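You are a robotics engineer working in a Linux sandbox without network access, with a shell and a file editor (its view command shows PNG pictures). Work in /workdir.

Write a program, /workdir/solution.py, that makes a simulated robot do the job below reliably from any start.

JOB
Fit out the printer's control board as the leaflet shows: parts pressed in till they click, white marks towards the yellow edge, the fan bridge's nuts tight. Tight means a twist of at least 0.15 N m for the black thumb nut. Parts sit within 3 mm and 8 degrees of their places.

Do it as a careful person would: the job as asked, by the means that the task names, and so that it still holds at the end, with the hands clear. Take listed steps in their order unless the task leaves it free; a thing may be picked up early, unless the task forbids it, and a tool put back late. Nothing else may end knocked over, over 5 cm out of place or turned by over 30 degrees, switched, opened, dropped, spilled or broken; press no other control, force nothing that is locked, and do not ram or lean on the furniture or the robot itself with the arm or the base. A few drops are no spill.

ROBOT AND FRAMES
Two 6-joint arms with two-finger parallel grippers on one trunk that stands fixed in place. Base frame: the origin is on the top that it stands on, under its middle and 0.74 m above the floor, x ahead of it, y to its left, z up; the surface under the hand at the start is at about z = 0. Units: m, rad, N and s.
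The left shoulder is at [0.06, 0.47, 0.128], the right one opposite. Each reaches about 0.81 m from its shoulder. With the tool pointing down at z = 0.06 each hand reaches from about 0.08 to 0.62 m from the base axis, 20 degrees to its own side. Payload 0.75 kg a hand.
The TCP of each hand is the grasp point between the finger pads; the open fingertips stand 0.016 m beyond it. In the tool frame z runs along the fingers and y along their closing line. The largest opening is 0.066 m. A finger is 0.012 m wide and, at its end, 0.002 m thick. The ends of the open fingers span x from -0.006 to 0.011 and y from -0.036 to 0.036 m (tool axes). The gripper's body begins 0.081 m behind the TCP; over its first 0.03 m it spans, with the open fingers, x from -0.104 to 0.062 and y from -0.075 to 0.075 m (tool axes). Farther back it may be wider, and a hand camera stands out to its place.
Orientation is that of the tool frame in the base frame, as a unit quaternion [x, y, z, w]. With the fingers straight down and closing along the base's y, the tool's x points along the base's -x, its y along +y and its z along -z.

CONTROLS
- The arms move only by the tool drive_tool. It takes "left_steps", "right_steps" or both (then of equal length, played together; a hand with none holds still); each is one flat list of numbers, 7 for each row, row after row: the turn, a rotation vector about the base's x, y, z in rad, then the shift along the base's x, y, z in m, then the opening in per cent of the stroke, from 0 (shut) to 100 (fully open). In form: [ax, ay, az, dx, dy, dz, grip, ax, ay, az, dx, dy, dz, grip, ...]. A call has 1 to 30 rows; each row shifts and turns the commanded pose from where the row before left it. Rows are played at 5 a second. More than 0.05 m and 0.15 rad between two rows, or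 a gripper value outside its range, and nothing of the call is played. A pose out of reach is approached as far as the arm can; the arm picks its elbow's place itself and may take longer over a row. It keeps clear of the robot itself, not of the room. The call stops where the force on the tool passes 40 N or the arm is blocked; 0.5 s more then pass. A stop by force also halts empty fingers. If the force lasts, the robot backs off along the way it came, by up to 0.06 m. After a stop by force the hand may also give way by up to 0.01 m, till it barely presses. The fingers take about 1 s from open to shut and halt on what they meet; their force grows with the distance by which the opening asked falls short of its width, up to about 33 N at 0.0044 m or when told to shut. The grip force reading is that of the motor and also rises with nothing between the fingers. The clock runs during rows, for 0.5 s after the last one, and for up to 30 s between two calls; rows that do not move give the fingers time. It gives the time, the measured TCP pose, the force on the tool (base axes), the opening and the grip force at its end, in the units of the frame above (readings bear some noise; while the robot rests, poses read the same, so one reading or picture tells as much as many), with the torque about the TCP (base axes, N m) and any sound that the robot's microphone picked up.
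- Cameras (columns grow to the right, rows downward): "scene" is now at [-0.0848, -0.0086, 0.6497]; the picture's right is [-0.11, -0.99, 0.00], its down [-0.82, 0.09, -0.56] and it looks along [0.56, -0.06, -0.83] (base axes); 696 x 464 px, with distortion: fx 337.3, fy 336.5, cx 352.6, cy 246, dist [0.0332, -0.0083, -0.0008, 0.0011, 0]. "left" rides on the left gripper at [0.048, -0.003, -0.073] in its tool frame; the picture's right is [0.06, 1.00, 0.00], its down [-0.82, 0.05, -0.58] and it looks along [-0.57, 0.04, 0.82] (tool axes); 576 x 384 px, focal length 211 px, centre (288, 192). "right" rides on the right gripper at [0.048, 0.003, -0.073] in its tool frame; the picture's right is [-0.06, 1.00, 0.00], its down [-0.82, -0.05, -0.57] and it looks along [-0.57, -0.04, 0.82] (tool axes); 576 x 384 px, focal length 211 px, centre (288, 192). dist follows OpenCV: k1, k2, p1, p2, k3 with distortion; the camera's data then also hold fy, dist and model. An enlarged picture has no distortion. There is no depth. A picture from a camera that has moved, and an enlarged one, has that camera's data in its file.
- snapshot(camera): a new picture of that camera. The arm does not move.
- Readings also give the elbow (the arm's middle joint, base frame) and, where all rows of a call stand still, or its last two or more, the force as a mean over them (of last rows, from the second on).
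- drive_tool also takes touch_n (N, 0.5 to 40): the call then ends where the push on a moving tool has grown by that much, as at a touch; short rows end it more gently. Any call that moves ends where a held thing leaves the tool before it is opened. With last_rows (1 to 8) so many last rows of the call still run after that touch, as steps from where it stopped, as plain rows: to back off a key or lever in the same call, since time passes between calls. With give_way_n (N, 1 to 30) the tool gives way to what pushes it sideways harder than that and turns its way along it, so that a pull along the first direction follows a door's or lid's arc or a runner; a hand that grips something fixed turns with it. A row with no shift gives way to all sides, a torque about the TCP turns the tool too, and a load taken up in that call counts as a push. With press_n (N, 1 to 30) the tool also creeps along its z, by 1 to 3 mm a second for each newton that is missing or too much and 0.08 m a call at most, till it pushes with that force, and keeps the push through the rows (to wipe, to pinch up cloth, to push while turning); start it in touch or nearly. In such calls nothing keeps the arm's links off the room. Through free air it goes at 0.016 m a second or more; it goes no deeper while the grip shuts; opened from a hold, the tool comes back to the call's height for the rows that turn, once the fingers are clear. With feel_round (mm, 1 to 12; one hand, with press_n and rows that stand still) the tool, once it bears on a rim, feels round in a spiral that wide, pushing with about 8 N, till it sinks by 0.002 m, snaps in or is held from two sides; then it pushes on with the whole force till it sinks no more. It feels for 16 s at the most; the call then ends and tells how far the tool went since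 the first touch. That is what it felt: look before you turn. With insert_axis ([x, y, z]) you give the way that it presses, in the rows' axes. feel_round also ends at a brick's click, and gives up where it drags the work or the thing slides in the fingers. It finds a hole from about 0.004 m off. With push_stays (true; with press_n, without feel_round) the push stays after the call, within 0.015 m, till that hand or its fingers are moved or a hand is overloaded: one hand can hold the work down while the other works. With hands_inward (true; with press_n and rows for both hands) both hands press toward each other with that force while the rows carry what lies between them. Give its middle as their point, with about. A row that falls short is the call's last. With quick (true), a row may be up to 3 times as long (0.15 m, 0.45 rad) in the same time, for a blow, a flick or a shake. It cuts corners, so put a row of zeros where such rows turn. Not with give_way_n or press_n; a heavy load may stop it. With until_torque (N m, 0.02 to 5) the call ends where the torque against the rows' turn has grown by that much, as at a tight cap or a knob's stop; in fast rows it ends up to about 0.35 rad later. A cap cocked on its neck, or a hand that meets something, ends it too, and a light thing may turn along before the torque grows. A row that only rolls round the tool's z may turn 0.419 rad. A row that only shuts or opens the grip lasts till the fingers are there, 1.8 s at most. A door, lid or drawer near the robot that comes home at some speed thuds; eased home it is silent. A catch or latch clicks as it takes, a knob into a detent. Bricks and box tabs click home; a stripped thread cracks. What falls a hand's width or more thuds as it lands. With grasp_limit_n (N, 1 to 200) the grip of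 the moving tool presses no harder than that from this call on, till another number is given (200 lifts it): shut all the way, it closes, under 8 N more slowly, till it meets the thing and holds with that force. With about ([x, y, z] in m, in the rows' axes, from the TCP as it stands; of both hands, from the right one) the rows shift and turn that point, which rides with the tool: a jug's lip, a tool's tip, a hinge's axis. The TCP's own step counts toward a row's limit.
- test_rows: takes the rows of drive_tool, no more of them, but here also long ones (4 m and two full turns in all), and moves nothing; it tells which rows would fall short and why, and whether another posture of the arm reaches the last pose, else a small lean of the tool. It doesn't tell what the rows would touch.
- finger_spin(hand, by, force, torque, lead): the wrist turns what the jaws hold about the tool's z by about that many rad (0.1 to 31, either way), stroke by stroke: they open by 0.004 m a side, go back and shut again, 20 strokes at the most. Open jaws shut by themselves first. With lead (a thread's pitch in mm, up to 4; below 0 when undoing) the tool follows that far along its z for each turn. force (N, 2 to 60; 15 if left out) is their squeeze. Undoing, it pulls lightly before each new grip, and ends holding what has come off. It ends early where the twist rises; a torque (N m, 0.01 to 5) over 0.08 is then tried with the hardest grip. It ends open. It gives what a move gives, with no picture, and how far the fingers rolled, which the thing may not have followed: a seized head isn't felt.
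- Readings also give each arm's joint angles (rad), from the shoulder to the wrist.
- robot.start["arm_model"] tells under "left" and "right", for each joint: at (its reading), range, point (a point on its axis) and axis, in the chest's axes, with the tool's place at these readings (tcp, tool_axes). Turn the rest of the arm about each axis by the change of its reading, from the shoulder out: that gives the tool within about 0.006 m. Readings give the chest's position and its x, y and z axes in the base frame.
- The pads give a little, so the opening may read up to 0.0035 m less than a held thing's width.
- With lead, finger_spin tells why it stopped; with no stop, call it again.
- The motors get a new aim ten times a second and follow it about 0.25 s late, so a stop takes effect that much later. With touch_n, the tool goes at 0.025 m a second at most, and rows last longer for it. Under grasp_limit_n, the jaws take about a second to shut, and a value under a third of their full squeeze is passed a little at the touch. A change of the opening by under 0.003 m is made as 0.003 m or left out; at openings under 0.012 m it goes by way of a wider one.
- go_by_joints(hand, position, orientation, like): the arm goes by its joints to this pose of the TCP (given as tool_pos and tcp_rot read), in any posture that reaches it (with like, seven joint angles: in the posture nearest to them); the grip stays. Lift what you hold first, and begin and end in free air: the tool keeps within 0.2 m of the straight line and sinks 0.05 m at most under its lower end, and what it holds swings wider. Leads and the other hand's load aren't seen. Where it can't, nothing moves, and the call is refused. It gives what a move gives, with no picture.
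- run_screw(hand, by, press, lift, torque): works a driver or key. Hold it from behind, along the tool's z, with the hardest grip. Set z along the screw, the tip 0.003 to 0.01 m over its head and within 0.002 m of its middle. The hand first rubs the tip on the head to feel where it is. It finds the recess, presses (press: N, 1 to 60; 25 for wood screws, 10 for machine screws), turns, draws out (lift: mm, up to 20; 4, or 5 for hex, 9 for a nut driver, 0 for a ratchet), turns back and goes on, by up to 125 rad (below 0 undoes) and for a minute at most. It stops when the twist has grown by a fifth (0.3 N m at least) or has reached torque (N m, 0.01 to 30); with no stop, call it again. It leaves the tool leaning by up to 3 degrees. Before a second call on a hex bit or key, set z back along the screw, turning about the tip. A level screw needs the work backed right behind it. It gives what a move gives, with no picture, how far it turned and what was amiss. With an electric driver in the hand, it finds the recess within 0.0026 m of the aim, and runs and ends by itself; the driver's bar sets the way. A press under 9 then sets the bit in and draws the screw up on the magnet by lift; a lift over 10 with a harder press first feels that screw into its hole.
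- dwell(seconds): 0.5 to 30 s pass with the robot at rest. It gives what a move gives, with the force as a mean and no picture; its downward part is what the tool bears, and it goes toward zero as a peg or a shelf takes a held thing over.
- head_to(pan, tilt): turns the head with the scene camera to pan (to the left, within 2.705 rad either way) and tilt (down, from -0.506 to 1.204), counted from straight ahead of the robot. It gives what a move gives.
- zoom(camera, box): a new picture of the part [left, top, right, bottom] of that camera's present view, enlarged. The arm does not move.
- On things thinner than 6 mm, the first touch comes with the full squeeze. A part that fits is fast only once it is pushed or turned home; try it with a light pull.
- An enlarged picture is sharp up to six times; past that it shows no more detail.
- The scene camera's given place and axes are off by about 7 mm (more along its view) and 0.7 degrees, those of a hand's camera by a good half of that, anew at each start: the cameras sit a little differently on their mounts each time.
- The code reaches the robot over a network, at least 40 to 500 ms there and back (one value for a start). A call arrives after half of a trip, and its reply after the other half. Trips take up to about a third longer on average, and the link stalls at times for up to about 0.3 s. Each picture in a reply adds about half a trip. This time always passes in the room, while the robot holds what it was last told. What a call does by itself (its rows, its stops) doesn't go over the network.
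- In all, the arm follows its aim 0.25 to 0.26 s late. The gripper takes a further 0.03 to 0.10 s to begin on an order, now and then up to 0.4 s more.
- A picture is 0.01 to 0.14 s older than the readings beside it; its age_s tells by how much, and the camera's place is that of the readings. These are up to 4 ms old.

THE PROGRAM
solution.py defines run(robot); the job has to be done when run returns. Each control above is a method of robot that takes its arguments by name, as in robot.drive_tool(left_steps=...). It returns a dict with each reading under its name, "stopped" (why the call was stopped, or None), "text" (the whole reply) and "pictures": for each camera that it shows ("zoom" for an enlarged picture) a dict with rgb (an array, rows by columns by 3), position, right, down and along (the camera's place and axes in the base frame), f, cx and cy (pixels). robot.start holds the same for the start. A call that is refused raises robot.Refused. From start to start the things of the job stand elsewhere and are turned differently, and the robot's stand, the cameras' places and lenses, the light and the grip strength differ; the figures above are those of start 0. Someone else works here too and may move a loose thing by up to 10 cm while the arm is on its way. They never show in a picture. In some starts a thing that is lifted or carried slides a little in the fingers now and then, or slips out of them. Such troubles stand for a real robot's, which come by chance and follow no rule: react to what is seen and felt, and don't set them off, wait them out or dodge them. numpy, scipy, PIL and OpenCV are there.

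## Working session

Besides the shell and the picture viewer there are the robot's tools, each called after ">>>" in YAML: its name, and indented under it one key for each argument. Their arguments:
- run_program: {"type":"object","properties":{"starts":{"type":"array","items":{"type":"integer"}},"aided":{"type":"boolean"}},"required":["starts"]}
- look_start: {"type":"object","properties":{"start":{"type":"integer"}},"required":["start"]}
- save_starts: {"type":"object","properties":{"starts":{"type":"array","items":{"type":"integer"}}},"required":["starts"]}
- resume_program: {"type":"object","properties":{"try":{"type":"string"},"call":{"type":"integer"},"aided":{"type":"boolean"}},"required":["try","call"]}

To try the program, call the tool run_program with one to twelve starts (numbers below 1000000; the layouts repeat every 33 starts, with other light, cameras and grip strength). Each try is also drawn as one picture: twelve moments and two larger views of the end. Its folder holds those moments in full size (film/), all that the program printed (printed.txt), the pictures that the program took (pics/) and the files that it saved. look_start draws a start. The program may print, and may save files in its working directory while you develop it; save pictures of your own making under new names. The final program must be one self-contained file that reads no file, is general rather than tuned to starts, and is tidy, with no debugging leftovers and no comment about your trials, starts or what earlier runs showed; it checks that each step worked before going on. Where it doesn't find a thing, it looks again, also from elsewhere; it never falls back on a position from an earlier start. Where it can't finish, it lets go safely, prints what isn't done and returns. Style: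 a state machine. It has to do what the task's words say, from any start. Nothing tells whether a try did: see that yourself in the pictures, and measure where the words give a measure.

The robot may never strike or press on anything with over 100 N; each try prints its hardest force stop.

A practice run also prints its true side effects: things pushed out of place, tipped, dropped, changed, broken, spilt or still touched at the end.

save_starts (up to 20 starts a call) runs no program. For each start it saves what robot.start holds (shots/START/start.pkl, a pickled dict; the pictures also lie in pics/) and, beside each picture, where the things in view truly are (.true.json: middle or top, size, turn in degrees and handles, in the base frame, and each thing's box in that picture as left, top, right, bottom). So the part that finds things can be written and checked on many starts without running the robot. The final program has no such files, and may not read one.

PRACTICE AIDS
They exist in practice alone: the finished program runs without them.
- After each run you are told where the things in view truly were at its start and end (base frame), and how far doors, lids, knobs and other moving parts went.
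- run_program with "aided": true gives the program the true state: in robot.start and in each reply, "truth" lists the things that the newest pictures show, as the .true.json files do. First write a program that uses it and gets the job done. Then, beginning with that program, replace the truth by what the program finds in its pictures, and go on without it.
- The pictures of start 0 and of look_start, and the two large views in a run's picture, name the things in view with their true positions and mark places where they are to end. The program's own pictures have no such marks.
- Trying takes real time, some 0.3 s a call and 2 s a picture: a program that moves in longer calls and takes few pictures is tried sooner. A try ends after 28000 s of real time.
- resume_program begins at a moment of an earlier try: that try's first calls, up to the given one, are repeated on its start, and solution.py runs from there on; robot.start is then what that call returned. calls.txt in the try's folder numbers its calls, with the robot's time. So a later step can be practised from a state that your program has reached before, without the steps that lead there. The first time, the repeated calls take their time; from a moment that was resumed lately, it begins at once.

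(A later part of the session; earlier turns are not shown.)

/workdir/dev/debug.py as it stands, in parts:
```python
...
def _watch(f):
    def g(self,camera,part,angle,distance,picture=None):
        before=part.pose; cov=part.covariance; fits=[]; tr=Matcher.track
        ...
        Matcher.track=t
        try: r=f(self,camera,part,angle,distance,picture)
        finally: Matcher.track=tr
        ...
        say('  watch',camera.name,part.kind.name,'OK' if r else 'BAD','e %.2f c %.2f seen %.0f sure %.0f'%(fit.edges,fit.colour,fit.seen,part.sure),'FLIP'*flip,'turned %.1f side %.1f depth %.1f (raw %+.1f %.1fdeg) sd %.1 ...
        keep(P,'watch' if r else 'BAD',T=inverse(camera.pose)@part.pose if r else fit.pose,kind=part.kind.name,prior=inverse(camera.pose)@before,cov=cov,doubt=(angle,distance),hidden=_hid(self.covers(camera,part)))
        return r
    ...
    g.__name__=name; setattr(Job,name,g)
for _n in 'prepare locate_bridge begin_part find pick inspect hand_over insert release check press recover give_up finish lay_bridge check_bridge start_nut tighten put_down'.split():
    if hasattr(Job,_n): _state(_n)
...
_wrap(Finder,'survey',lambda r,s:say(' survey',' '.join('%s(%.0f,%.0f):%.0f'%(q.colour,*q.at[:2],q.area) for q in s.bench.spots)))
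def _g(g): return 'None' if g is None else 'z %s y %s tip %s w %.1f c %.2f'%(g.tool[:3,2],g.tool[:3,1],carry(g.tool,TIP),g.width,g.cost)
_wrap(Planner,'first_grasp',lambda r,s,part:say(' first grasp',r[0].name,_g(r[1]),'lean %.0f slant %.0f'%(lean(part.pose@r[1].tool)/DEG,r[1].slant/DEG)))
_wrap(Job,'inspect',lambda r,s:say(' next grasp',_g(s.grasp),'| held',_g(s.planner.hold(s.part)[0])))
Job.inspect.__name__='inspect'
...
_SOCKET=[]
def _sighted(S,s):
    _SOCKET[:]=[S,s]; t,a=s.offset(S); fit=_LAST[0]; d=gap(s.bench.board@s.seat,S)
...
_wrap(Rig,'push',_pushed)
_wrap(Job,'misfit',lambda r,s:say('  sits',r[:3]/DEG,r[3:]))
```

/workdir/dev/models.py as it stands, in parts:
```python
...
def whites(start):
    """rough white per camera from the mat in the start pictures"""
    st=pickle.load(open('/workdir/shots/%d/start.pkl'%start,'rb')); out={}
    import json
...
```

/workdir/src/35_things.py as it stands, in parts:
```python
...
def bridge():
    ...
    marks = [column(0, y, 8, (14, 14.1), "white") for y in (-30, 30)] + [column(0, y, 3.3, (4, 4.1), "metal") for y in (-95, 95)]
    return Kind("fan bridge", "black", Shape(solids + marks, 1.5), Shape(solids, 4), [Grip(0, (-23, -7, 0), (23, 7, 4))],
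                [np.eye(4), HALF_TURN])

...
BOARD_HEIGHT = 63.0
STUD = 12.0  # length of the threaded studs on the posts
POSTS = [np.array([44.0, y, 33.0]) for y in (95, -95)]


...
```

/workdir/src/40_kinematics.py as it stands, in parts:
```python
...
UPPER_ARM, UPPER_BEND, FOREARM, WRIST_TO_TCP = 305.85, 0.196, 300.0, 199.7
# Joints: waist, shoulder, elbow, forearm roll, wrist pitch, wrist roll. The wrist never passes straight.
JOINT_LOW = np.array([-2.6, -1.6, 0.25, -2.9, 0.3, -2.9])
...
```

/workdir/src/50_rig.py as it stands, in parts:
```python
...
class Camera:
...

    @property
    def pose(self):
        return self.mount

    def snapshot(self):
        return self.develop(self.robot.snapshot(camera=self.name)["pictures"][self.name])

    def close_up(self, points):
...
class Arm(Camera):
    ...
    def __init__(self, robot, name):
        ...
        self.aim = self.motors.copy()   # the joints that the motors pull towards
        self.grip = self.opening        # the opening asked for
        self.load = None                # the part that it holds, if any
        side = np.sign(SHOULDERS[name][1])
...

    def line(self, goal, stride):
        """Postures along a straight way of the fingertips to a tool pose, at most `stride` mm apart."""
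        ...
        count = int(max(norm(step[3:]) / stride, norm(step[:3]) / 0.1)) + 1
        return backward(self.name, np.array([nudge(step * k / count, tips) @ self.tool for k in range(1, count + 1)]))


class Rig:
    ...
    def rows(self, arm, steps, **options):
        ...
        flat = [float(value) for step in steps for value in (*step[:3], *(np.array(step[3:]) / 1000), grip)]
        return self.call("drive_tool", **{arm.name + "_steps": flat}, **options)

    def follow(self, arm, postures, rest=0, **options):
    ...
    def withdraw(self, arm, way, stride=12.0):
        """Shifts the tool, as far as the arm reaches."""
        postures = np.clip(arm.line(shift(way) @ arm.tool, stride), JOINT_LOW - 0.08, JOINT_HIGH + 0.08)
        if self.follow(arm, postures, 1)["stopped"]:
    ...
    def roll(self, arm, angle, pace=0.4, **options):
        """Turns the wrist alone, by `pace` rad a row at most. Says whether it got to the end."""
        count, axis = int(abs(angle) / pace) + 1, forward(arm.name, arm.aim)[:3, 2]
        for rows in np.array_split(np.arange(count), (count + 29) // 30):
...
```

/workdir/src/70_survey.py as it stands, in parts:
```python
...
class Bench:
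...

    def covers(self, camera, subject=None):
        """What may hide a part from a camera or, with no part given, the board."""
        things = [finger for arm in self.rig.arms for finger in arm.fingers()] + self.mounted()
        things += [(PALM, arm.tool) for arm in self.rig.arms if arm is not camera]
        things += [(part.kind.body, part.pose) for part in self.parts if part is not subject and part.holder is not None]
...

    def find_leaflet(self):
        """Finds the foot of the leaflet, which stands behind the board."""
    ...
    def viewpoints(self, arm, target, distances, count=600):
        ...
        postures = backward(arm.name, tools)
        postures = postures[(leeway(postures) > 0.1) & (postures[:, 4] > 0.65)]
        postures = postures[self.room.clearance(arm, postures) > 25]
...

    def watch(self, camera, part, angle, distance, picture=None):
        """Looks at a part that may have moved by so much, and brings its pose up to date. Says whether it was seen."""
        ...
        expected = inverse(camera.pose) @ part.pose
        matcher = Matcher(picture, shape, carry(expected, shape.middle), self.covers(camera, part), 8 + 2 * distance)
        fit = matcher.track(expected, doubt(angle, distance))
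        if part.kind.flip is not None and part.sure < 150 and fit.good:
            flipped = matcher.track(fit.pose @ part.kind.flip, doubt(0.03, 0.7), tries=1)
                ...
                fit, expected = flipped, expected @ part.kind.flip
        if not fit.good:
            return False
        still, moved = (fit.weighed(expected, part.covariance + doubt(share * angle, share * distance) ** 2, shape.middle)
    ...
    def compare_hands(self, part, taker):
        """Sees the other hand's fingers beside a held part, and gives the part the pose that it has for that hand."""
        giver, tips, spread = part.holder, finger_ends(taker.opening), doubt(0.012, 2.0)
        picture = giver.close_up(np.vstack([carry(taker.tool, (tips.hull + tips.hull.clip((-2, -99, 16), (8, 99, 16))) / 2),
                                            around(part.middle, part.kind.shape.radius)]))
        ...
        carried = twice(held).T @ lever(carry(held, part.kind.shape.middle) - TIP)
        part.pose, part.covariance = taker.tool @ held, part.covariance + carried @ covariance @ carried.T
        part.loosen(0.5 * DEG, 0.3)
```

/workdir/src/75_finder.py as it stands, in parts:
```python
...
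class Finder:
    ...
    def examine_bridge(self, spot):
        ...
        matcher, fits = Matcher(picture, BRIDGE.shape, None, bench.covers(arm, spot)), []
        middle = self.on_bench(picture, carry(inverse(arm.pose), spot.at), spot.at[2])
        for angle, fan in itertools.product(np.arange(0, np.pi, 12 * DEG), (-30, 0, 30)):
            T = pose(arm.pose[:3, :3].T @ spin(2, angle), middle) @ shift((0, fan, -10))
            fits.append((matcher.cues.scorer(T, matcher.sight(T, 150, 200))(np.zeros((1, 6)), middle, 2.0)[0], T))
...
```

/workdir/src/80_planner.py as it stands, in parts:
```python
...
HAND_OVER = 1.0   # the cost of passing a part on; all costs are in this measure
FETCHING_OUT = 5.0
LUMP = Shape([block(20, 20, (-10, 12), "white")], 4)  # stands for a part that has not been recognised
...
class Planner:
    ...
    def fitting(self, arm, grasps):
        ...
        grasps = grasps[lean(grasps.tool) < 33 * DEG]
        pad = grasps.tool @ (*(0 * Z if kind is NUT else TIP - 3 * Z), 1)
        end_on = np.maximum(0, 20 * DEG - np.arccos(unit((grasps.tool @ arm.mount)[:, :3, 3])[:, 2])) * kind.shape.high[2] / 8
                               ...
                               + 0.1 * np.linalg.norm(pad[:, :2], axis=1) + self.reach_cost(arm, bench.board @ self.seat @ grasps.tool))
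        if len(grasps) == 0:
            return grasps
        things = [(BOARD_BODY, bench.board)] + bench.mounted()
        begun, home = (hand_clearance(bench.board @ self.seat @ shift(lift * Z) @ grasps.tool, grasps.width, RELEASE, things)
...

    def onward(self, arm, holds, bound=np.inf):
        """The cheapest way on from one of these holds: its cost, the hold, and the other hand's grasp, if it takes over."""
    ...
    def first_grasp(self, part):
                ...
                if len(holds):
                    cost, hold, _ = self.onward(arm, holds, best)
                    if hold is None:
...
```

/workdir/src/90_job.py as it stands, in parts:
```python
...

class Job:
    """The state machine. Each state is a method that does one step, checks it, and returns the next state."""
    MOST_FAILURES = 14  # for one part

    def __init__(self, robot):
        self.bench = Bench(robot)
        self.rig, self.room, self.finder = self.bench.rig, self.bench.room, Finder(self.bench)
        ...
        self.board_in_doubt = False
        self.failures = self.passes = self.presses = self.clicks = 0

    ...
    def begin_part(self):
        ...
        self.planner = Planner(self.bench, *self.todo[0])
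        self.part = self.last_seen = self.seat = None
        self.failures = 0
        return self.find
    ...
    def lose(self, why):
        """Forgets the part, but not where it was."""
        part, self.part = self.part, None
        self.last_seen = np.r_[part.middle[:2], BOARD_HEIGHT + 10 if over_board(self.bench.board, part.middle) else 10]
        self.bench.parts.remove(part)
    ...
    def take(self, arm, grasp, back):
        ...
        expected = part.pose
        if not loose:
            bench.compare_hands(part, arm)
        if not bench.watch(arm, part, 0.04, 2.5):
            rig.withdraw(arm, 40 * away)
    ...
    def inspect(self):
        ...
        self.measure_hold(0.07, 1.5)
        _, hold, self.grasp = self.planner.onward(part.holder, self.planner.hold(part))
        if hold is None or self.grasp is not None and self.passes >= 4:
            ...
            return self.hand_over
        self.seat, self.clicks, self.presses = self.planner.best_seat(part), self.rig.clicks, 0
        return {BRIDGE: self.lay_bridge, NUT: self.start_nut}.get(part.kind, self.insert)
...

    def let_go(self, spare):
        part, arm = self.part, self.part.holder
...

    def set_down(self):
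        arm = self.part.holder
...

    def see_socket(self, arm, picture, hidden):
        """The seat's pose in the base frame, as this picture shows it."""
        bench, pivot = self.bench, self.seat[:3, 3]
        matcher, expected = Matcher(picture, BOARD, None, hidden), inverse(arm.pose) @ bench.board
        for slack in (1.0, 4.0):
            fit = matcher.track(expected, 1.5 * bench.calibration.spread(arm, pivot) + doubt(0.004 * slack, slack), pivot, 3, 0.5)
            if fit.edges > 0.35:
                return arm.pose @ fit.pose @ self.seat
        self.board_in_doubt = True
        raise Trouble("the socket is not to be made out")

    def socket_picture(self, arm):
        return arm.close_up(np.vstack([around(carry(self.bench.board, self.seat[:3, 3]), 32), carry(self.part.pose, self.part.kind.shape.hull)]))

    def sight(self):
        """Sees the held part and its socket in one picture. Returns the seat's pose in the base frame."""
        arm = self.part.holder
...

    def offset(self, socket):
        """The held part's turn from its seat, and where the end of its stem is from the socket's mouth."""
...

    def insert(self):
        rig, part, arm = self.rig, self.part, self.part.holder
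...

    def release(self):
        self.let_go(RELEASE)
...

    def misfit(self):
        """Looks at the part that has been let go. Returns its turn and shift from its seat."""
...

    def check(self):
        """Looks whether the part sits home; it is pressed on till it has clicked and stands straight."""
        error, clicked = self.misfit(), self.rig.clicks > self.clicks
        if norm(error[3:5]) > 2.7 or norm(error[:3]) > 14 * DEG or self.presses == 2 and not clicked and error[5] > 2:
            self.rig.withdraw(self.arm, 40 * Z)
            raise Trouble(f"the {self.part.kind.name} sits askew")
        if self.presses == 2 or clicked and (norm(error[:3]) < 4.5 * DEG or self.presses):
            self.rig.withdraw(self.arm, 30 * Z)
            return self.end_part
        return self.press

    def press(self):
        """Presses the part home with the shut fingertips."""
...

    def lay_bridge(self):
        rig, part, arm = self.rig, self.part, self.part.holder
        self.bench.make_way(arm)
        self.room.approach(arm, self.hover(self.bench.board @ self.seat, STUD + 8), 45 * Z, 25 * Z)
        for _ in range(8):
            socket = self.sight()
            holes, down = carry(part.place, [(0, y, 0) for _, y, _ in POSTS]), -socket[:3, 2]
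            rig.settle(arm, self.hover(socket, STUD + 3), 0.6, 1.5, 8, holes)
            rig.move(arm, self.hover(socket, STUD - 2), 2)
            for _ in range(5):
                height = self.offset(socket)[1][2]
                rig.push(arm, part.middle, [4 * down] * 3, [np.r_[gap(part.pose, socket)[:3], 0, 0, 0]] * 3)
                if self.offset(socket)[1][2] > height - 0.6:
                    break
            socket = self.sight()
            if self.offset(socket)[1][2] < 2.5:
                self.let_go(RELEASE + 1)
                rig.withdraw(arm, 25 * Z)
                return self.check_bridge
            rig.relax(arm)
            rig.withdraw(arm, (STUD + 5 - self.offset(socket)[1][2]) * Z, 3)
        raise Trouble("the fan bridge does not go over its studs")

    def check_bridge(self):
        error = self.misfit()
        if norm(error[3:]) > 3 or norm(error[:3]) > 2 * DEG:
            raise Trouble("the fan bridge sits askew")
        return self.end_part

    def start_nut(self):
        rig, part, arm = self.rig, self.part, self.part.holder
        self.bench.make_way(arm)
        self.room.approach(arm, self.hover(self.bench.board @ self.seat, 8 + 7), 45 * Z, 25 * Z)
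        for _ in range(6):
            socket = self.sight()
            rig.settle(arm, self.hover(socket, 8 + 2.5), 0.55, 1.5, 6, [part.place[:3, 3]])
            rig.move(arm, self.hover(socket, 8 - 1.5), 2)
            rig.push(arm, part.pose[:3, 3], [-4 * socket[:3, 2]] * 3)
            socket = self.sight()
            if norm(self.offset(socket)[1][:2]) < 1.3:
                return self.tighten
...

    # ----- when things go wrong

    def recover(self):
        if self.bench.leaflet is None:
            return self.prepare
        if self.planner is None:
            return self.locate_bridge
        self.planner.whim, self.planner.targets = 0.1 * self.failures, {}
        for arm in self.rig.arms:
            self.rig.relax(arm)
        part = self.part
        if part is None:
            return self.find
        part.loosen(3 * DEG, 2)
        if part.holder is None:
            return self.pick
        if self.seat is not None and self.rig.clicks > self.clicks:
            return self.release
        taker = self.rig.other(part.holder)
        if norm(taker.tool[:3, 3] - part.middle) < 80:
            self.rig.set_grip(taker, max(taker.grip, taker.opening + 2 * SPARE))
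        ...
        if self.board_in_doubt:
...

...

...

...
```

```bash
cd /workdir && cat > /tmp/a.py <<'EOF'
exec(open('/workdir/dev/lib.py').read())
ims=[]
for d in pics('027_start3'):
    if d['n'] in (128,235,274) and d['tag'] in('watch','BAD'):
        k=KIND[d['kind']]; sh=k.shape; P=d['P']
        m=Matcher(P,sh,carry(d['prior'],sh.middle),hid(d),8+2*d['doubt'][1])
        fs=[m.refine(d['T'],sh.middle,doubt(*d['doubt']),d['prior'])]+[m.track(d['prior'],doubt(*d['doubt'])) for _ in range(4)]
        print(d['n'],d['doubt'],'prior->old',(twice(d['prior']).T@gap(d['prior'],d['T'],sh.middle))[3:])
        for f in fs: print('   e %.2f c %.2f seen %.0f score %.0f'%(f.edges,f.colour,f.seen,f.score),(twice(d['prior']).T@gap(d['prior'],f.pose,sh.middle))[3:])
        im=show(P)
        for s,p in hid(d)[:4]: over(im,s,P,p,colour=(0,255,0))
        ims+=[show(P),over(over(im,sh,P,fs[0].pose,colour=(0,0,255)),sh,P,fs[1].pose)]
cv2.imwrite('/workdir/v/a.png',mont(ims,2,560))
EOF
python3 /tmp/a.py
```

```text
128 (0.04, 3.0) prior->old [0.52 1.07 3.14]
   e 0.66 c 0.67 seen 60 score 177 [0.3  1.08 2.98]
   e 0.72 c 0.76 seen 53 score 202 [ 0.7   0.92 -0.05]
   e 0.72 c 0.76 seen 53 score 200 [ 0.69  0.91 -0.05]
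   e 0.72 c 0.76 seen 53 score 200 [ 0.7   0.92 -0.05]
   e 0.72 c 0.76 seen 53 score 201 [ 0.7   0.93 -0.05]
235 (0.04, 3.0) prior->old [-2.68  4.02 -0.31]
   e 0.70 c 0.96 seen 35 score 118 [-2.73  3.99 -0.02]
   e 0.66 c 0.98 seen 31 score 106 [-1.39  4.06  0.3 ]
   e 0.60 c 0.99 seen 29 score 88 [0.89 4.08 0.71]
   e 0.66 c 0.98 seen 31 score 107 [-1.39  4.06  0.3 ]
   e 0.66 c 0.98 seen 31 score 107 [-1.39  4.06  0.28]
274 (0.04, 3.0) prior->old [-3.23 -2.93  0.72]
   e 0.93 c 0.95 seen 34 score 147 [-3.1  -2.93  0.65]
   e 0.80 c 0.99 seen 30 score 115 [ 0.08 -2.97  1.4 ]
   e 0.78 c 0.99 seen 29 score 108 [ 0.85 -2.98  1.55]
   e 0.80 c 0.99 seen 30 score 115 [ 0.08 -2.97  1.41]
   e 0.79 c 0.99 seen 30 score 115 [ 0.09 -2.98  1.38]
```

View /workdir/v/a.png

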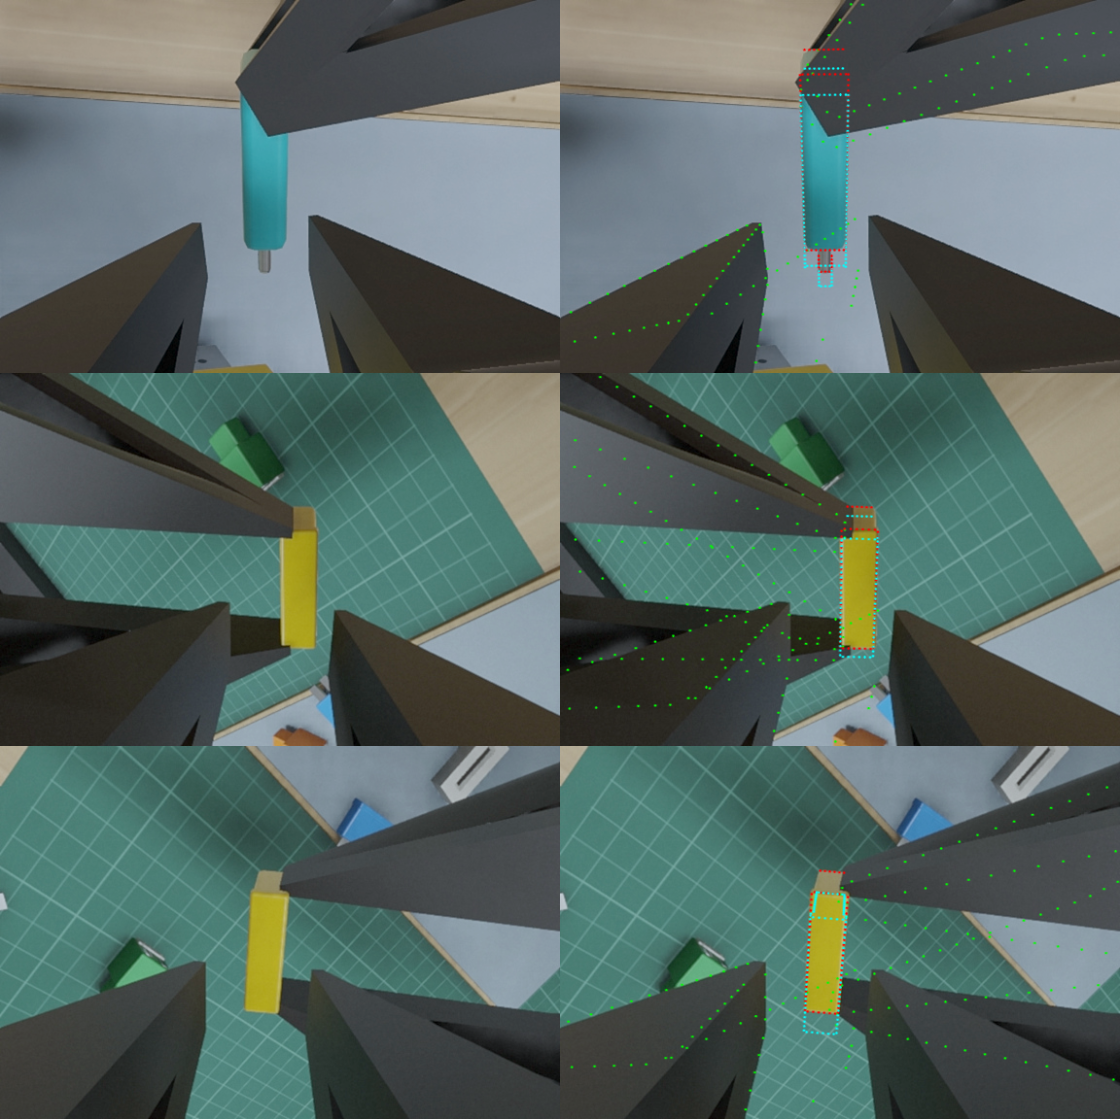

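```bash
cd /workdir && python3 - <<'EOF'
exec(open('/workdir/dev/ed.py').read())
# --- vision
sub('src/30_vision.py','''    @property
    def covariance(self):''','''    @property
    def fair(self):
        """Good enough for a thing that was expected here; a dark one shows few edges against dark fingers."""
        return self.good or self.seen > 20 and self.edges > 0.28 and self.colour > 0.85

    @property
    def covariance(self):''')
sub('src/70_survey.py','''    def covers(self, camera, subject=None):
        """What may hide a part from a camera or, with no part given, the board."""
        things = [finger for arm in self.rig.arms for finger in arm.fingers()] + self.mounted()
''','''    def covers(self, camera, subject=None, astray=np.eye(4)):
        """What may hide a part from a camera or, with no part given, the board. The other hand may be `astray`."""
        things = [(shape, place if arm is camera else astray @ place) for arm in self.rig.arms for shape, place in arm.fingers()]
        things += self.mounted()
''')
sub('src/70_survey.py','distance, picture=None):','distance, picture=None, astray=np.eye(4)):')
sub('src/70_survey.py','self.covers(camera, part), 8 + 2','self.covers(camera, part, astray), 8 + 2')
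sub('src/70_survey.py','part.sure < 150 and fit.good:','part.sure < 150 and fit.fair:')
sub('src/70_survey.py','''        if not fit.good:
            return False''','''        if not fit.fair:
            return False''')
sub('src/70_survey.py','''gives the part the pose that it has for that hand."""''','''gives the part the pose that it has for that hand.

        Returns that correction."""''')
sub('src/70_survey.py','''        part.pose, part.covariance = taker.tool @ held, part.covariance + carried @ covariance @ carried.T
        part.loosen(0.5 * DEG, 0.3)
''','''        part.pose, part.covariance = taker.tool @ held, part.covariance + carried @ covariance @ carried.T
        part.loosen(0.5 * DEG, 0.3)
        return taker.tool @ inverse(giver.pose @ seen)
''')
sub('src/70_survey.py','''    def find_leaflet(self):''','''    def note_board(self, seen, pivot):
        """Follows the board where the work on it has shifted it a little."""
        step = gap(self.board, seen, pivot) * (0, 0, 0.4, 0.7, 0.7, 0)
        if norm(step[3:]) > 1.2:
            self.calibration.board = nudge(step, carry(self.board, pivot)) @ self.board
            self.room.furnish(self.board, self.leaflet)

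    def find_leaflet(self):''')
sub('dev/debug.py','def g(self,camera,part,angle,distance,picture=None):','def g(self,camera,part,angle,distance,picture=None,astray=np.eye(4)):')
sub('dev/debug.py','try: r=f(self,camera,part,angle,distance,picture)','try: r=f(self,camera,part,angle,distance,picture,astray)')
sub('dev/debug.py','hidden=_hid(self.covers(camera,part)))','hidden=_hid(self.covers(camera,part,astray)))')
# --- rig: the commanded orientation
sub('src/50_rig.py','''        self.grip = self.opening        # the opening asked for
''','''        self.command = DOWN             # the orientation that the rows have asked for so far
        self.grip = self.opening        # the opening asked for
''')
sub('src/50_rig.py','''        return self.call("drive_tool", **{arm.name + "_steps": flat}, **options)
''','''        reply = self.call("drive_tool", **{arm.name + "_steps": flat}, **options)
        arm.command = functools.reduce(lambda R, step: turn(step[:3]) @ R, steps, arm.command)
        measured = forward(arm.name, arm.motors)[:3, :3]
        if reply["stopped"] or "out of reach" in reply["text"] or angle_between(arm.command, measured) > 0.2:
            arm.command = measured
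        return reply
''')
sub('src/50_rig.py','count, axis = int(abs(angle) / pace) + 1, forward(arm.name, arm.aim)[:3, 2]','count, axis = int(abs(angle) / pace) + 1, arm.command[:, 2]')
# --- the bridge is held by a fan
sub('src/35_things.py','''    return Kind("fan bridge", "black", Shape(solids + marks, 1.5), Shape(solids, 4), [Grip(0, (-23, -7, 0), (23, 7, 4))],
                [np.eye(4), HALF_TURN])''','''    grips = [Grip(0, (-20, low, 4), (20, low + 14, 14)) for low in (-24, 10)]
    return Kind("fan bridge", "black", Shape(solids + marks, 1.5), Shape(solids, 4), grips, [np.eye(4), HALF_TURN])''')
# --- planner
sub('src/80_planner.py','FETCHING_OUT = 5.0','FETCHING_OUT = 7.0  # and that of setting it down to take it anew')
between('src/80_planner.py','''        pad = grasps.tool @ (*(0 * Z if kind is NUT''','''        if len(grasps) == 0:
            return grasps
        things = [(BOARD_BODY''','''        tools = bench.board @ self.seat @ grasps.tool
        if kind is NUT:  # the wrist turns it, from the far end of its range if it can
            cost = (0.5 * (lean(grasps.tool) / (7 * DEG)) ** 2 + 0.2 * np.linalg.norm(grasps.tool[:, :2, 3], axis=1)
                    + 0.06 * (backward(arm.name, tools)[:, 5] - JOINT_LOW[5]))
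        else:
            off_centre = np.linalg.norm((grasps.tool @ (*(TIP - 3 * Z), 1))[:, :2], axis=1)
            cost = 0.5 * (lean(grasps.tool) / (13 * DEG)) ** 2 + (0.03 if kind is BRIDGE else 0.1) * off_centre
        end_on = np.maximum(0, 20 * DEG - np.arccos(unit((grasps.tool @ arm.mount)[:, :3, 3])[:, 2])) * kind.shape.high[2] / 8
        grasps = grasps.dearer(cost + end_on + self.reach_cost(arm, tools))
''')
sub('src/80_planner.py','self.onward(arm, holds, best)','self.onward(arm, holds, min(best, holds.cost.min() + FETCHING_OUT))')
sub('src/80_planner.py','def onward(self, arm, holds, bound=np.inf):','def onward(self, arm, holds, bound):')
# --- finder: a bridge that lies on the board
sub('src/75_finder.py','''        middle = self.on_bench(picture, carry(inverse(arm.pose), spot.at), spot.at[2])
        for angle, fan in itertools.product(np.arange(0, np.pi, 12 * DEG), (-30, 0, 30)):
''','''        heights = [spot.at[2]] + [BOARD_HEIGHT + 30, BOARD_HEIGHT + 48] * over_board(bench.board, spot.at)
        for height, angle, fan in itertools.product(heights, np.arange(0, np.pi, 12 * DEG), (-30, 0, 30)):
            middle = self.on_bench(picture, carry(inverse(arm.pose), spot.at), height)
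''')
EOF
grep -n "bridge" runs/028_start*/log.txt | grep " bridge '" | cut -c1-200 | head -20
```

```text
(no output)
```

```bash
cd /workdir && ls shots | wc -l && python3 - <<'EOF'
import json,glob,numpy as np
f=glob.glob('/workdir/shots/0/pics/*scene*.true.json')[0]; d=json.load(open(f)); print(type(d), [t['name'] for t in (d if isinstance(d,list) else d['things'])])
EOF
```

```text
33
<class 'dict'> ['fan bridge', 'blue driver module', 'blue driver module', 'gold driver module', 'gold driver module', 'red driver module', 'processor module', 'wireless module', 'plug-in relay', 'plug-in relay', 'red fuse', 'blue fuse', 'yellow fuse', 'green terminal block', 'green terminal block', 'orange terminal block']
```

```bash
cd /workdir && python3 - <<'EOF'
import json,glob,numpy as np
f=glob.glob('/workdir/shots/0/pics/*scene*.true.json')[0]; d=json.load(open(f)); print(d.keys()); print(d['things'][0])
EOF
cat > /tmp/a.py <<'EOF'
exec(open('/workdir/dev/lib.py').read())
out=[]
for s in range(33):
    st=pickle.load(open('/workdir/shots/%d/start.pkl'%s,'rb')); shot=st['pictures']['scene']; white=np.percentile(shot['rgb'].reshape(-1,3),98,axis=0); P=Picture.of(shot,white)
    green=(colour_maps(P.rgb)[COLOURS.index("board")]>0.5).astype('u1')
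    _,_,stats,mid=cv2.connectedComponentsWithStats(cv2.morphologyEx(green,cv2.MORPH_CLOSE,np.ones((5,5))))
    yellow=cv2.dilate(colour_maps(P.rgb)[COLOURS.index("gold")],np.ones((5,5)))
    pa=[(np.sum(yellow[t:t+h+5,l:l+w]>0.5)/a,m) for (l,t,w,h,a),m in zip(stats[1:],mid[1:]) if a>800]
    best=None
    for _,m in sorted(pa,key=lambda p:-p[0])[:2]:
        g=pose(None,on_plane(P,m,63)); f=Matcher(P,BOARD,None).track(inverse(P.camera)@g,doubt(0.06,10),tries=3,enough=0.4)
        if best is None or f.edges>best.edges: best=f
    B=P.camera@best.pose
    print(s,'e %.2f'%best.edges,B[:2,3].round(),'yaw %.0f'%(np.arctan2(B[1,0],B[0,0])/DEG),[round(min(norm((carry(B,p)-sh)[:2]) for sh in SHOULDERS.values())) for p in POSTS+[(44,0,0),(44,32,0),(44,-32,0)]])
EOF
python3 /tmp/a.py
```

```text
dict_keys(['time_s', 'things'])
{'name': 'fan bridge', 'centre': [0.385, 0.245, 0.016], 'size': [0.216, 0.046, 0.015], 'yaw': -90.0, 'tilt': 0, 'foot_top_z': [0.008, 0.023], 'box': [169, 225, 268, 251]}
0 e 0.65 [302.  -2.] yaw 0 [473, 470, 549, 524, 522]
1 e 0.69 [336. -45.] yaw -0 [529, 459, 532, 558, 506]
2 e 0.68 [345.  -2.] yaw -0 [500, 497, 572, 549, 546]
3 e 0.64 [335.   5.] yaw -0 [490, 496, 565, 538, 546]
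4 e 0.66 [338. -51.] yaw 0 [534, 458, 528, 554, 503]
5 e 0.62 [326.  47.] yaw 1 [451, 525, 524, 499, 551]
6 e 0.64 [335.   3.] yaw -0 [491, 494, 566, 540, 544]
7 e 0.67 [344.   1.] yaw 1 [497, 500, 572, 546, 548]
8 e 0.62 [331.  -3.] yaw 1 [491, 489, 564, 541, 538]
9 e 0.58 [345.   1.] yaw 0 [498, 500, 573, 547, 549]
10 e 0.66 [ 335. -196.] yaw -1 [489, 364, 420, 442, 400]
11 e 0.67 [289.   4.] yaw -0 [461, 466, 540, 513, 519]
12 e 0.63 [ 337. -104.] yaw -0 [563, 420, 487, 512, 463]
13 e 0.65 [326.   8.] yaw 1 [479, 494, 555, 529, 544]
14 e 0.60 [336. 202.] yaw 1 [363, 485, 417, 397, 439]
15 e 0.66 [341.  10.] yaw 0 [489, 504, 563, 537, 554]
16 e 0.63 [328.  41.] yaw -1 [458, 519, 531, 505, 557]
17 e 0.62 [333. 105.] yaw 1 [415, 560, 483, 459, 508]
18 e 0.60 [340.   2.] yaw 0 [494, 498, 569, 543, 547]
19 e 0.59 [342. -60.] yaw -0 [544, 453, 524, 549, 499]
20 e 0.61 [ 339. -100.] yaw -0 [566, 424, 491, 516, 467]
21 e 0.70 [338.  -3.] yaw -0 [497, 493, 568, 546, 542]
22 e 0.72 [331. -37.] yaw 0 [520, 462, 535, 562, 510]
23 e 0.71 [ 324. -107.] yaw -1 [552, 407, 475, 501, 451]
24 e 0.62 [341. -99.] yaw -1 [569, 426, 493, 518, 469]
25 e 0.63 [ 333. -152.] yaw -0 [522, 388, 449, 472, 427]
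26 e 0.64 [344.  -6.] yaw -1 [503, 492, 568, 552, 542]
27 e 0.65 [ 330. -106.] yaw -1 [557, 413, 481, 506, 457]
28 e 0.65 [335.  -2.] yaw 0 [494, 491, 566, 543, 540]
29 e 0.61 [347.  -8.] yaw 0 [506, 495, 568, 555, 543]
30 e 0.65 [343.  -3.] yaw 0 [500, 496, 570, 549, 544]
31 e 0.67 [338. -50.] yaw -1 [535, 456, 529, 555, 504]
32 e 0.70 [ 354. -111.] yaw 0 [566, 429, 493, 517, 470]
```

```bash
cd /workdir && python3 - <<'EOF'
exec(open('/workdir/dev/ed.py').read())
sub('src/50_rig.py','''    def line(self, goal, stride):''','''    def eased(self, goal):
        """A tool pose, leaned about the fingertips as far as it takes to keep the elbow bent."""
        tips, wrist = carry(goal, TIP), carry(goal, -WRIST_TO_TCP * Z)
        span = wrist - SHOULDERS[self.name]
        axis = np.cross(unit(span), wrist - tips)
        return nudge(np.r_[unit(axis) * max(0.0, norm(span) - LONGEST_SPAN) / max(norm(axis), 100), 0, 0, 0], tips) @ goal

    def line(self, goal, stride):''')
sub('src/50_rig.py','''        """Shifts the tool, as far as the arm reaches."""
        postures = np.clip(arm.line(shift(way) @ arm.tool, stride),''','''        """Shifts the fingertips, as far as the arm reaches."""
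        postures = np.clip(arm.line(arm.eased(shift(way) @ arm.tool), stride),''')
sub('src/40_kinematics.py','''# Joints: waist''','''LONGEST_SPAN = 598.5  # from the shoulder to the wrist, for working
# Joints: waist''')
sub('src/70_survey.py','(postures[:, 4] > 0.65)]','(postures[:, 2] > 0.5) & (postures[:, 4] > 0.65)]')
sub('src/80_planner.py','''        if kind is NUT:  # the wrist turns it, from the far end of its range if it can
''','''        if kind is NUT:  # the wrist turns it, upright, and from the far end of its range if it can
            reach = {name: norm((bench.board @ self.seat)[:2, 3] - shoulder[:2]) for name, shoulder in SHOULDERS.items()}
''')
sub('src/80_planner.py','''[:, 5] - JOINT_LOW[5]))''','''[:, 5] - JOINT_LOW[5])
                    + (np.inf if reach[arm.name] > max(545, min(reach.values())) else 0))''')
J='src/90_job.py'
sub(J,'''    MOST_FAILURES = 14  # for one part
''','''    MOST_FAILURES = 14  # for one part
    TWIST = 0.26        # N m to which the nuts are tightened
    WRIST_RANGE = 2.7   # rad that the wrist rolls each way to turn them
''')
sub(J,'self.failures = self.passes = self.presses = self.clicks = 0','self.failures = self.passes = self.presses = self.clicks = self.strokes = 0')
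sub(J,'''        if not loose:
            bench.compare_hands(part, arm)
        if not bench.watch(arm, part, 0.04, 2.5):''','''        astray = np.eye(4) if loose else bench.compare_hands(part, arm)
        if not bench.watch(arm, part, 0.04, 2.5, astray=astray):''')
sub(J,'self.planner.onward(part.holder, self.planner.hold(part))','self.planner.onward(part.holder, self.planner.hold(part), FETCHING_OUT + 1 + self.failures)')
sub(J,'self.seat, self.clicks, self.presses = self.planner.best_seat(part), self.rig.clicks, 0','self.seat, self.clicks, self.presses, self.strokes = self.planner.best_seat(part), self.rig.clicks, 0, 0')
between(J,'    def let_go(self, spare):','    def set_down','''    def let_go(self, spare, back=22):
        part, arm = self.part, self.part.holder
        self.rig.relax(arm)
        part.place, part.holder, arm.load, self.arm = part.pose, None, None, arm
        part.loosen(1.5 * DEG, 0.7)
        self.rig.set_grip(arm, arm.opening + 1.2 + 2 * spare)
        if back:
            self.rig.withdraw(arm, -back * arm.tool[:3, 2], 5)

''')
between(J,'    def see_socket(self','    def socket_picture','''    def see_socket(self, arm, picture, hidden):
        """The seat's pose in the base frame, as this picture shows it."""
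        bench, pivot = self.bench, self.seat[:3, 3]
        matcher, expected = Matcher(picture, BOARD, None, hidden), inverse(arm.pose) @ bench.board
        spread = 1.5 * bench.calibration.spread(arm, pivot)
        fit = matcher.track(expected, spread + doubt(0.004, 1), pivot, 3, 0.5)
        if fit.edges < 0.62:
            fit = max(fit, matcher.track(expected, spread + doubt(0.016, 4), pivot, 5, 0.62), key=lambda fit: fit.score)
        if fit.edges < 0.35:
            self.board_in_doubt = True
            raise Trouble("the socket is not to be made out")
        if fit.edges > 0.5:
            bench.note_board(arm.pose @ fit.pose, pivot)
        return arm.pose @ fit.pose @ self.seat

''')
between(J,'    def sight(self):','    def offset','''    def sight(self, aside=0.0):
        """Sees the held part and its socket in one picture. Returns the seat's pose, so many mm off along the view."""
        arm = self.part.holder
        picture = self.socket_picture(arm)
        self.measure_hold(0.03, 0.7, picture)
        socket = self.see_socket(arm, picture, self.bench.covers(arm))
        return shift(aside * unit((socket - arm.pose)[:3, 3] * (1, 1, 0))) @ socket

''')
between(J,'    def insert(self):','    def release','''    def bring(self, rim):
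        """Brings the held part over a rim that lies so high over its socket's mouth."""
        arm = self.part.holder
        self.bench.make_way(arm)
        self.room.approach(arm, self.hover(self.bench.board @ self.seat, rim + 7), 45 * Z, 25 * Z)

    def land(self, rim, points, aside):
        """Lowers the held part gently on that rim, steering by some points of it. Returns the seat's pose."""
        rig, part, arm = self.rig, self.part, self.part.holder
        socket = self.sight(aside)
        rig.settle(arm, self.hover(socket, rim + 2.5), 0.55, 1.5, 7, carry(part.place, points))
        rig.move(arm, self.hover(socket, rim - 1.5), 2)
        rig.push(arm, carry(part.pose, np.mean(points, 0)), [-4 * socket[:3, 2]] * 3)
        return socket

    def lift_off(self, rim, socket):
        arm = self.part.holder
        self.rig.relax(arm)
        self.rig.withdraw(arm, (5 + max(0, rim - self.offset(socket)[1][2])) * Z, 3)

    def insert(self):
        part, arm = self.part, self.part.holder
        self.bring(0)
        for aside in ASIDES:
            self.land(0, [(0, 0, -part.kind.stem)], aside)
            socket = self.sight(aside)
            if self.push_in(socket):
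                return self.release
            _, at = self.offset(socket)
            if -2.6 < at[2] < 2.5:  # it stands on the socket's rim, which tells how far from the camera it is
                ray = unit(part.middle - arm.pose[:3, 3])
                part.pose = shift(ray * np.clip((at[2] + 0.4) / -(ray @ socket[:3, 2]), -2, 3)) @ part.pose
            self.lift_off(0, socket)
        raise Trouble(f"the {part.kind.name} does not go in")

    def push_in(self, socket):
        """Pushes harder and harder, as long as the part goes straight in. Says whether it is in."""
        rig, part, arm = self.rig, self.part, self.part.holder
        (turned, first), bias = self.offset(socket), np.zeros(3)
        astray = norm(first[:2]) + 10 * abs(turned[2])
        if rig.clicks > self.clicks or astray > (2.6 if first[2] < -1.8 else 1.5):
            return rig.clicks > self.clicks
        for force in (9, 14, 18, 22, 25):
            sway = np.r_[-socket[:3, :3] @ (turned + bias), 0, 0, 0]
            stopped = rig.push(arm, carry(part.pose, (0, 0, 0)), [-force * socket[:3, 2]] * 3, [sway] * 3)["stopped"]
            turned, at = self.offset(socket)
            bias += 0.7 * (turned - np.clip(turned, -1 * DEG, 1 * DEG))
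            if rig.clicks > self.clicks:
                return True
            stuck = at[2] > -3.2 and at[2] > max(-1.8, first[2] - 0.6) or at[2] > -2.5 and force > 14
            if stopped or norm((at - first)[:2]) > 2.5 or stuck and (force > 9 or astray > 0.9):
                return False
        return True

''')
between(J,'    def check(self):','    def press','''    def check(self):
        """Looks whether the part sits home; it is pressed on till it has clicked and stands straight."""
        error, clicked = self.misfit(), self.rig.clicks > self.clicks
        if norm(error[3:5]) > 2.7 or norm(error[:3]) > 14 * DEG or self.presses == 2 and not clicked:
            self.rig.withdraw(self.arm, 40 * Z)
            raise Trouble(f"the {self.part.kind.name} does not sit home")
        if clicked and (norm(error[:3]) < 4.5 * DEG or self.presses):
            self.rig.withdraw(self.arm, 30 * Z)
            return self.end_part
        return self.press

''')
between(J,'    def lay_bridge(self):','    # ----- when things go wrong','''    def lay_bridge(self):
        rig, part, arm = self.rig, self.part, self.part.holder
        self.bring(STUD)
        for aside in ASIDES:
            socket = self.land(STUD, [(0, y, 0) for _, y, _ in POSTS], aside)
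            for _ in range(5):
                height = self.offset(socket)[1][2]
                rig.push(arm, part.middle, [-4 * socket[:3, 2]] * 3, [np.r_[gap(part.pose, socket)[:3], 0, 0, 0]] * 3)
                if self.offset(socket)[1][2] > height - 0.6:
                    break
            socket = self.sight()
            if self.offset(socket)[1][2] < 2.5:
                self.let_go(RELEASE + 1)
                rig.withdraw(arm, 25 * Z)
                return self.check_bridge
            self.lift_off(STUD, socket)
        raise Trouble("the fan bridge does not go over its studs")

    def check_bridge(self):
        error = self.misfit()
        if norm(error[3:]) > 3 or norm(error[:3]) > 2 * DEG:
            raise Trouble("the fan bridge sits askew")
        return self.end_part

    def start_nut(self):
        """Sets the nut on its stud and gives it a first turn; a short one, if it is not held on the wrist's axis."""
        part, arm = self.part, self.part.holder
        self.bring(STUD_END)
        for aside in ASIDES:
            self.land(STUD_END, [(0, 0, 0)], aside)
            socket = self.sight(aside)
            if norm(self.offset(socket)[1][:2]) < 1.3:
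                wobble = norm(part.place[:2, 3]) + lean(part.place) / DEG
                stroke = 2 * np.arcsin(3 / wobble) if wobble > 3 else np.inf
                self.rig.roll(arm, min(stroke, self.WRIST_RANGE - arm.motors[5]), 0.2, until_torque=0.15)
                socket = self.sight(aside)
                if norm(self.offset(socket)[1][:2]) < 1.8:
                    self.strokes = 1
                    return self.screw
            self.lift_off(STUD_END, socket)
        raise Trouble("the nut does not find its stud")

    def regrip(self, roll):
        """Takes the nut anew, square to its stud, with the wrist rolled to this angle. Returns the nut's height."""
        rig, part = self.rig, self.part
        if part.holder is not None:
            self.let_go(8, 0)
        arm = self.arm

        def grip_pose(seat, height, roll):
            joints = backward(arm.name, arm.eased(seat @ pose(DOWN, (0, 0, height + 4 + TIP[2]))))
            return forward(arm.name, np.r_[joints[:5], roll])

        seat = self.bench.board @ self.seat
        above = grip_pose(seat, np.clip(self.offset(seat)[1][2], 0, STUD_END) + 3, arm.joints[5])
        if norm(gap(arm.tool, above)[3:]) > 30:
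            self.bench.make_way(arm)
            self.room.travel(arm, backward(arm.name, arm.eased(shift(30 * Z) @ above)))
        rig.move(arm, above)
        rig.roll(arm, roll - arm.motors[5])
        seat = self.see_placed(0.15)
        turned, at = self.offset(seat)
        if norm(at[:2]) > 3 or lean(seat @ pose(DOWN) @ inverse(part.pose)) > 15 * DEG:
            self.strokes = 0
            raise Trouble("the nut is off its stud")
        part.place = seat @ pose(spin(2, turned[2]), at[2] * Z)
        rig.settle(arm, grip_pose(seat, np.clip(at[2] - 1, 0, STUD_END), arm.joints[5]), 0.6, 1.3, 4, [TIP[2] * Z])
        rig.set_grip(arm, 0)
        part.pinch(arm, inverse(arm.tool) @ part.pose)
        if abs(arm.opening - 22.5) > 2.5:
            raise Trouble("the fingers missed the nut")
        return at[2]

    def screw(self):
        """Turns the nut on by one stroke of the wrist."""
        height = self.regrip(-self.WRIST_RANGE)
        rig, arm = self.rig, self.arm
        self.strokes += 1
        if height > STUD_END + 3 - 0.6 * self.strokes:
            self.strokes = 0
            raise Trouble("the nut does not take the thread")
        rig.push(arm, self.part.middle, [-(3 if self.strokes < 4 else 0.1) * Z] * 2)
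        return self.screw if rig.roll(arm, 2 * self.WRIST_RANGE, 0.3, until_torque=0.13) else self.tighten

    def tighten(self):
        """Turns on by small steps, till the nut holds against the twist."""
        arm, twists = self.arm, [0.0, 0.0]
        while arm.motors[5] < self.WRIST_RANGE + 0.1 and len(twists) < 14:
            self.rig.roll(arm, 0.05)
            twists.append(-arm.torque @ arm.tool[:3, 2])
            if min(twists[-2:]) > self.TWIST or np.sum(np.array(twists) > 0.75 * self.TWIST) > 6:
                self.let_go(8)
                return self.check_nut
        return self.screw

    def check_nut(self):
        """A nut that is tight before it is down has jammed, and is undone by a stroke."""
        if self.offset(self.see_placed(0.15))[1][2] < 3.7:
            self.rig.withdraw(self.arm, 30 * Z)
            return self.end_part
        self.regrip(self.WRIST_RANGE)
        self.rig.roll(self.arm, -2 * self.WRIST_RANGE, 0.3)
        self.strokes = 1
        raise Trouble("the nut had jammed")

''')
between(J,'    def misfit(self):','    def check(self)','''    def see_placed(self, angle=0.04):
        """Looks at the part that has been let go. Returns its seat's pose in the base frame."""
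        bench, part, arm = self.bench, self.part, self.arm
        picture = self.socket_picture(arm)
        if not (bench.watch(arm, part, angle, 1.5, picture) or bench.watch(arm, part, 0.15, 4.0, picture)):
            self.rig.withdraw(arm, 40 * Z)
            if self.is_fixed():
                raise Trouble(f"the {part.kind.name} is not to be made out at its place")
            self.lose("is not at its place")
        return self.see_socket(arm, picture, bench.covers(arm) + in_view(arm, [(part.kind.body, part.pose)]))

    def misfit(self):
        """The turn and shift of the part that has been let go from its seat."""
        placed = inverse(self.see_placed()) @ self.part.pose
        return min((gap(np.eye(4), placed @ S) for S in self.part.kind.symmetry), key=lambda error: norm(error[:3]))

    def is_fixed(self):
        """Whether the part has clicked, or the nut is well on its thread."""
        return self.seat is not None and (self.strokes > 2 if self.part.kind is NUT else self.rig.clicks > self.clicks)

''')
between(J,'    def recover(self):','    def give_up','''    def recover(self):
        if self.bench.leaflet is None:
            return self.prepare
        if self.planner is None:
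            return self.locate_bridge
        self.planner.whim, self.planner.targets = 0.1 * self.failures, {}
        for arm in self.rig.arms:
            self.rig.relax(arm)
        part = self.part
        if part is None:
            return self.find
        part.loosen(3 * DEG, 2)
        if part.holder is not None and (self.strokes or self.is_fixed()):
            self.let_go(8 if part.kind is NUT else RELEASE)
        self.draw_back()
        if self.board_in_doubt:
            self.board_in_doubt = False
            self.bench.follow_board()
        if part.holder is not None:
            return self.put_down if self.failures % 4 == 0 and part.holder.opening > 1 else self.inspect
        if self.strokes or self.is_fixed():
            part.place = self.bench.board @ self.seat @ shift(max(0, STUD_END - self.strokes) * Z * (part.kind is NUT))
            return self.screw if part.kind is NUT else self.check_again
        return self.pick

    def draw_back(self):
        """Takes the hands away from the board and from each other."""
        for arm in self.rig.arms:
            tips, other = carry(arm.tool, TIP), self.rig.other(arm)
            if arm.load is None and other.load is not None and norm(tips - other.load.middle) < 70:
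                self.rig.set_grip(arm, max(arm.grip, arm.opening + 2 * SPARE))
                self.rig.withdraw(arm, -50 * arm.tool[:3, 2])
            elif over_board(self.bench.board, tips) and tips[2] < BOARD_HEIGHT + 70:
                self.rig.withdraw(arm, 25 * Z)

    def check_again(self):
        """Looks from elsewhere at a part that has clicked, but did not seem to sit home."""
        self.arm = self.finder.look_at(self.part.middle, (125, 200), earlier=[self.arm.pose]) or self.arm
        error = self.misfit()
        if norm(error[3:]) < 3.5 and norm(error[:3]) < 8 * DEG:
            return self.end_part
        self.seat = None
        raise Trouble(f"the {self.part.kind.name} has to come out again")

''')
sub(J,'''        self.part = self.last_seen = self.seat = None
        self.failures = 0''','''        self.part = self.last_seen = self.seat = None
        self.failures = self.strokes = 0''')
sub(J,'''        part, self.part = self.part, None
''','''        part, self.part, self.seat, self.strokes = self.part, None, None, 0
''')
sub(J,'''class Job:
''','''# Tries to land a part, in mm beside its seat along the camera's view, where that camera judges worst.
ASIDES = (0, 0, 0, 1.2, -1.2, 2.2, -2.2)


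class Job:
''')
sub('src/35_things.py','''STUD = 12.0  # length of the threaded studs on the posts
''','''STUD = 12.0     # length of the threaded studs on the posts
STUD_END = 8.0  # and what stands out of the bridge
''')
sub('dev/debug.py',"def _sighted(S,s):","def _sighted(S,s,*a):")
sub('dev/debug.py',"start_nut tighten put_down","start_nut screw tighten check_nut check_again put_down")
sub('dev/debug.py',"_wrap(Job,'misfit',","""_wrap(Job,'see_placed',lambda r,s,*a:say('  placed e %.2f'%_LAST[0].edges,s.offset(r)[0]/DEG,s.offset(r)[1],'board',s.bench.board[:2,3]))
_wrap(Rig,'roll',lambda r,s,arm,angle,*a,**k:say('  roll %.2f'%angle,r,'q6 %.2f T %.2f'%(arm.motors[5],arm.torque[2]),'F',arm.force,'tcp',arm.tool[:3,3],'lean %.1f'%(lean(arm.tool)/DEG),'elbow %.2f'%arm.joints[2]))
def _deadline(s,*a,**k):
    if _CLOCK[0]>DEADLINE[0]: raise SystemExit('deadline')
DEADLINE=[3600]; _wrap(Rig,'relax',before=_deadline); _wrap(Room,'travel',before=_deadline)
_wrap(Job,'misfit',""")
sub('dev/debug.py',"say(' next grasp',","say(' next grasp (%.1f)'%_COST[0],")
sub('dev/debug.py',"def _g(g):","_COST=[0]; _wrap(Planner,'onward',lambda r,*a:_COST.__setitem__(0,r[0]))\ndef _g(g):")
sub('dev/debug.py',"    return b\n_PICS","    for a in getattr(b,'rig').arms:\n        if not hasattr(a,'command'): a.command=forward(a.name,a.motors)[:3,:3]\n    return b\n_PICS")
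EOF
cat > dev/x7.py <<'EOF'
def run(robot):
    job=Job(robot); job.MOST_FAILURES=5; DEADLINE[0]=900
    job.todo=[PLAN[k] for k in (17,18,19)]
    job.run(job.prepare)
EOF
python3 dev/build.py debug x7
```

```text
2934 lines
```

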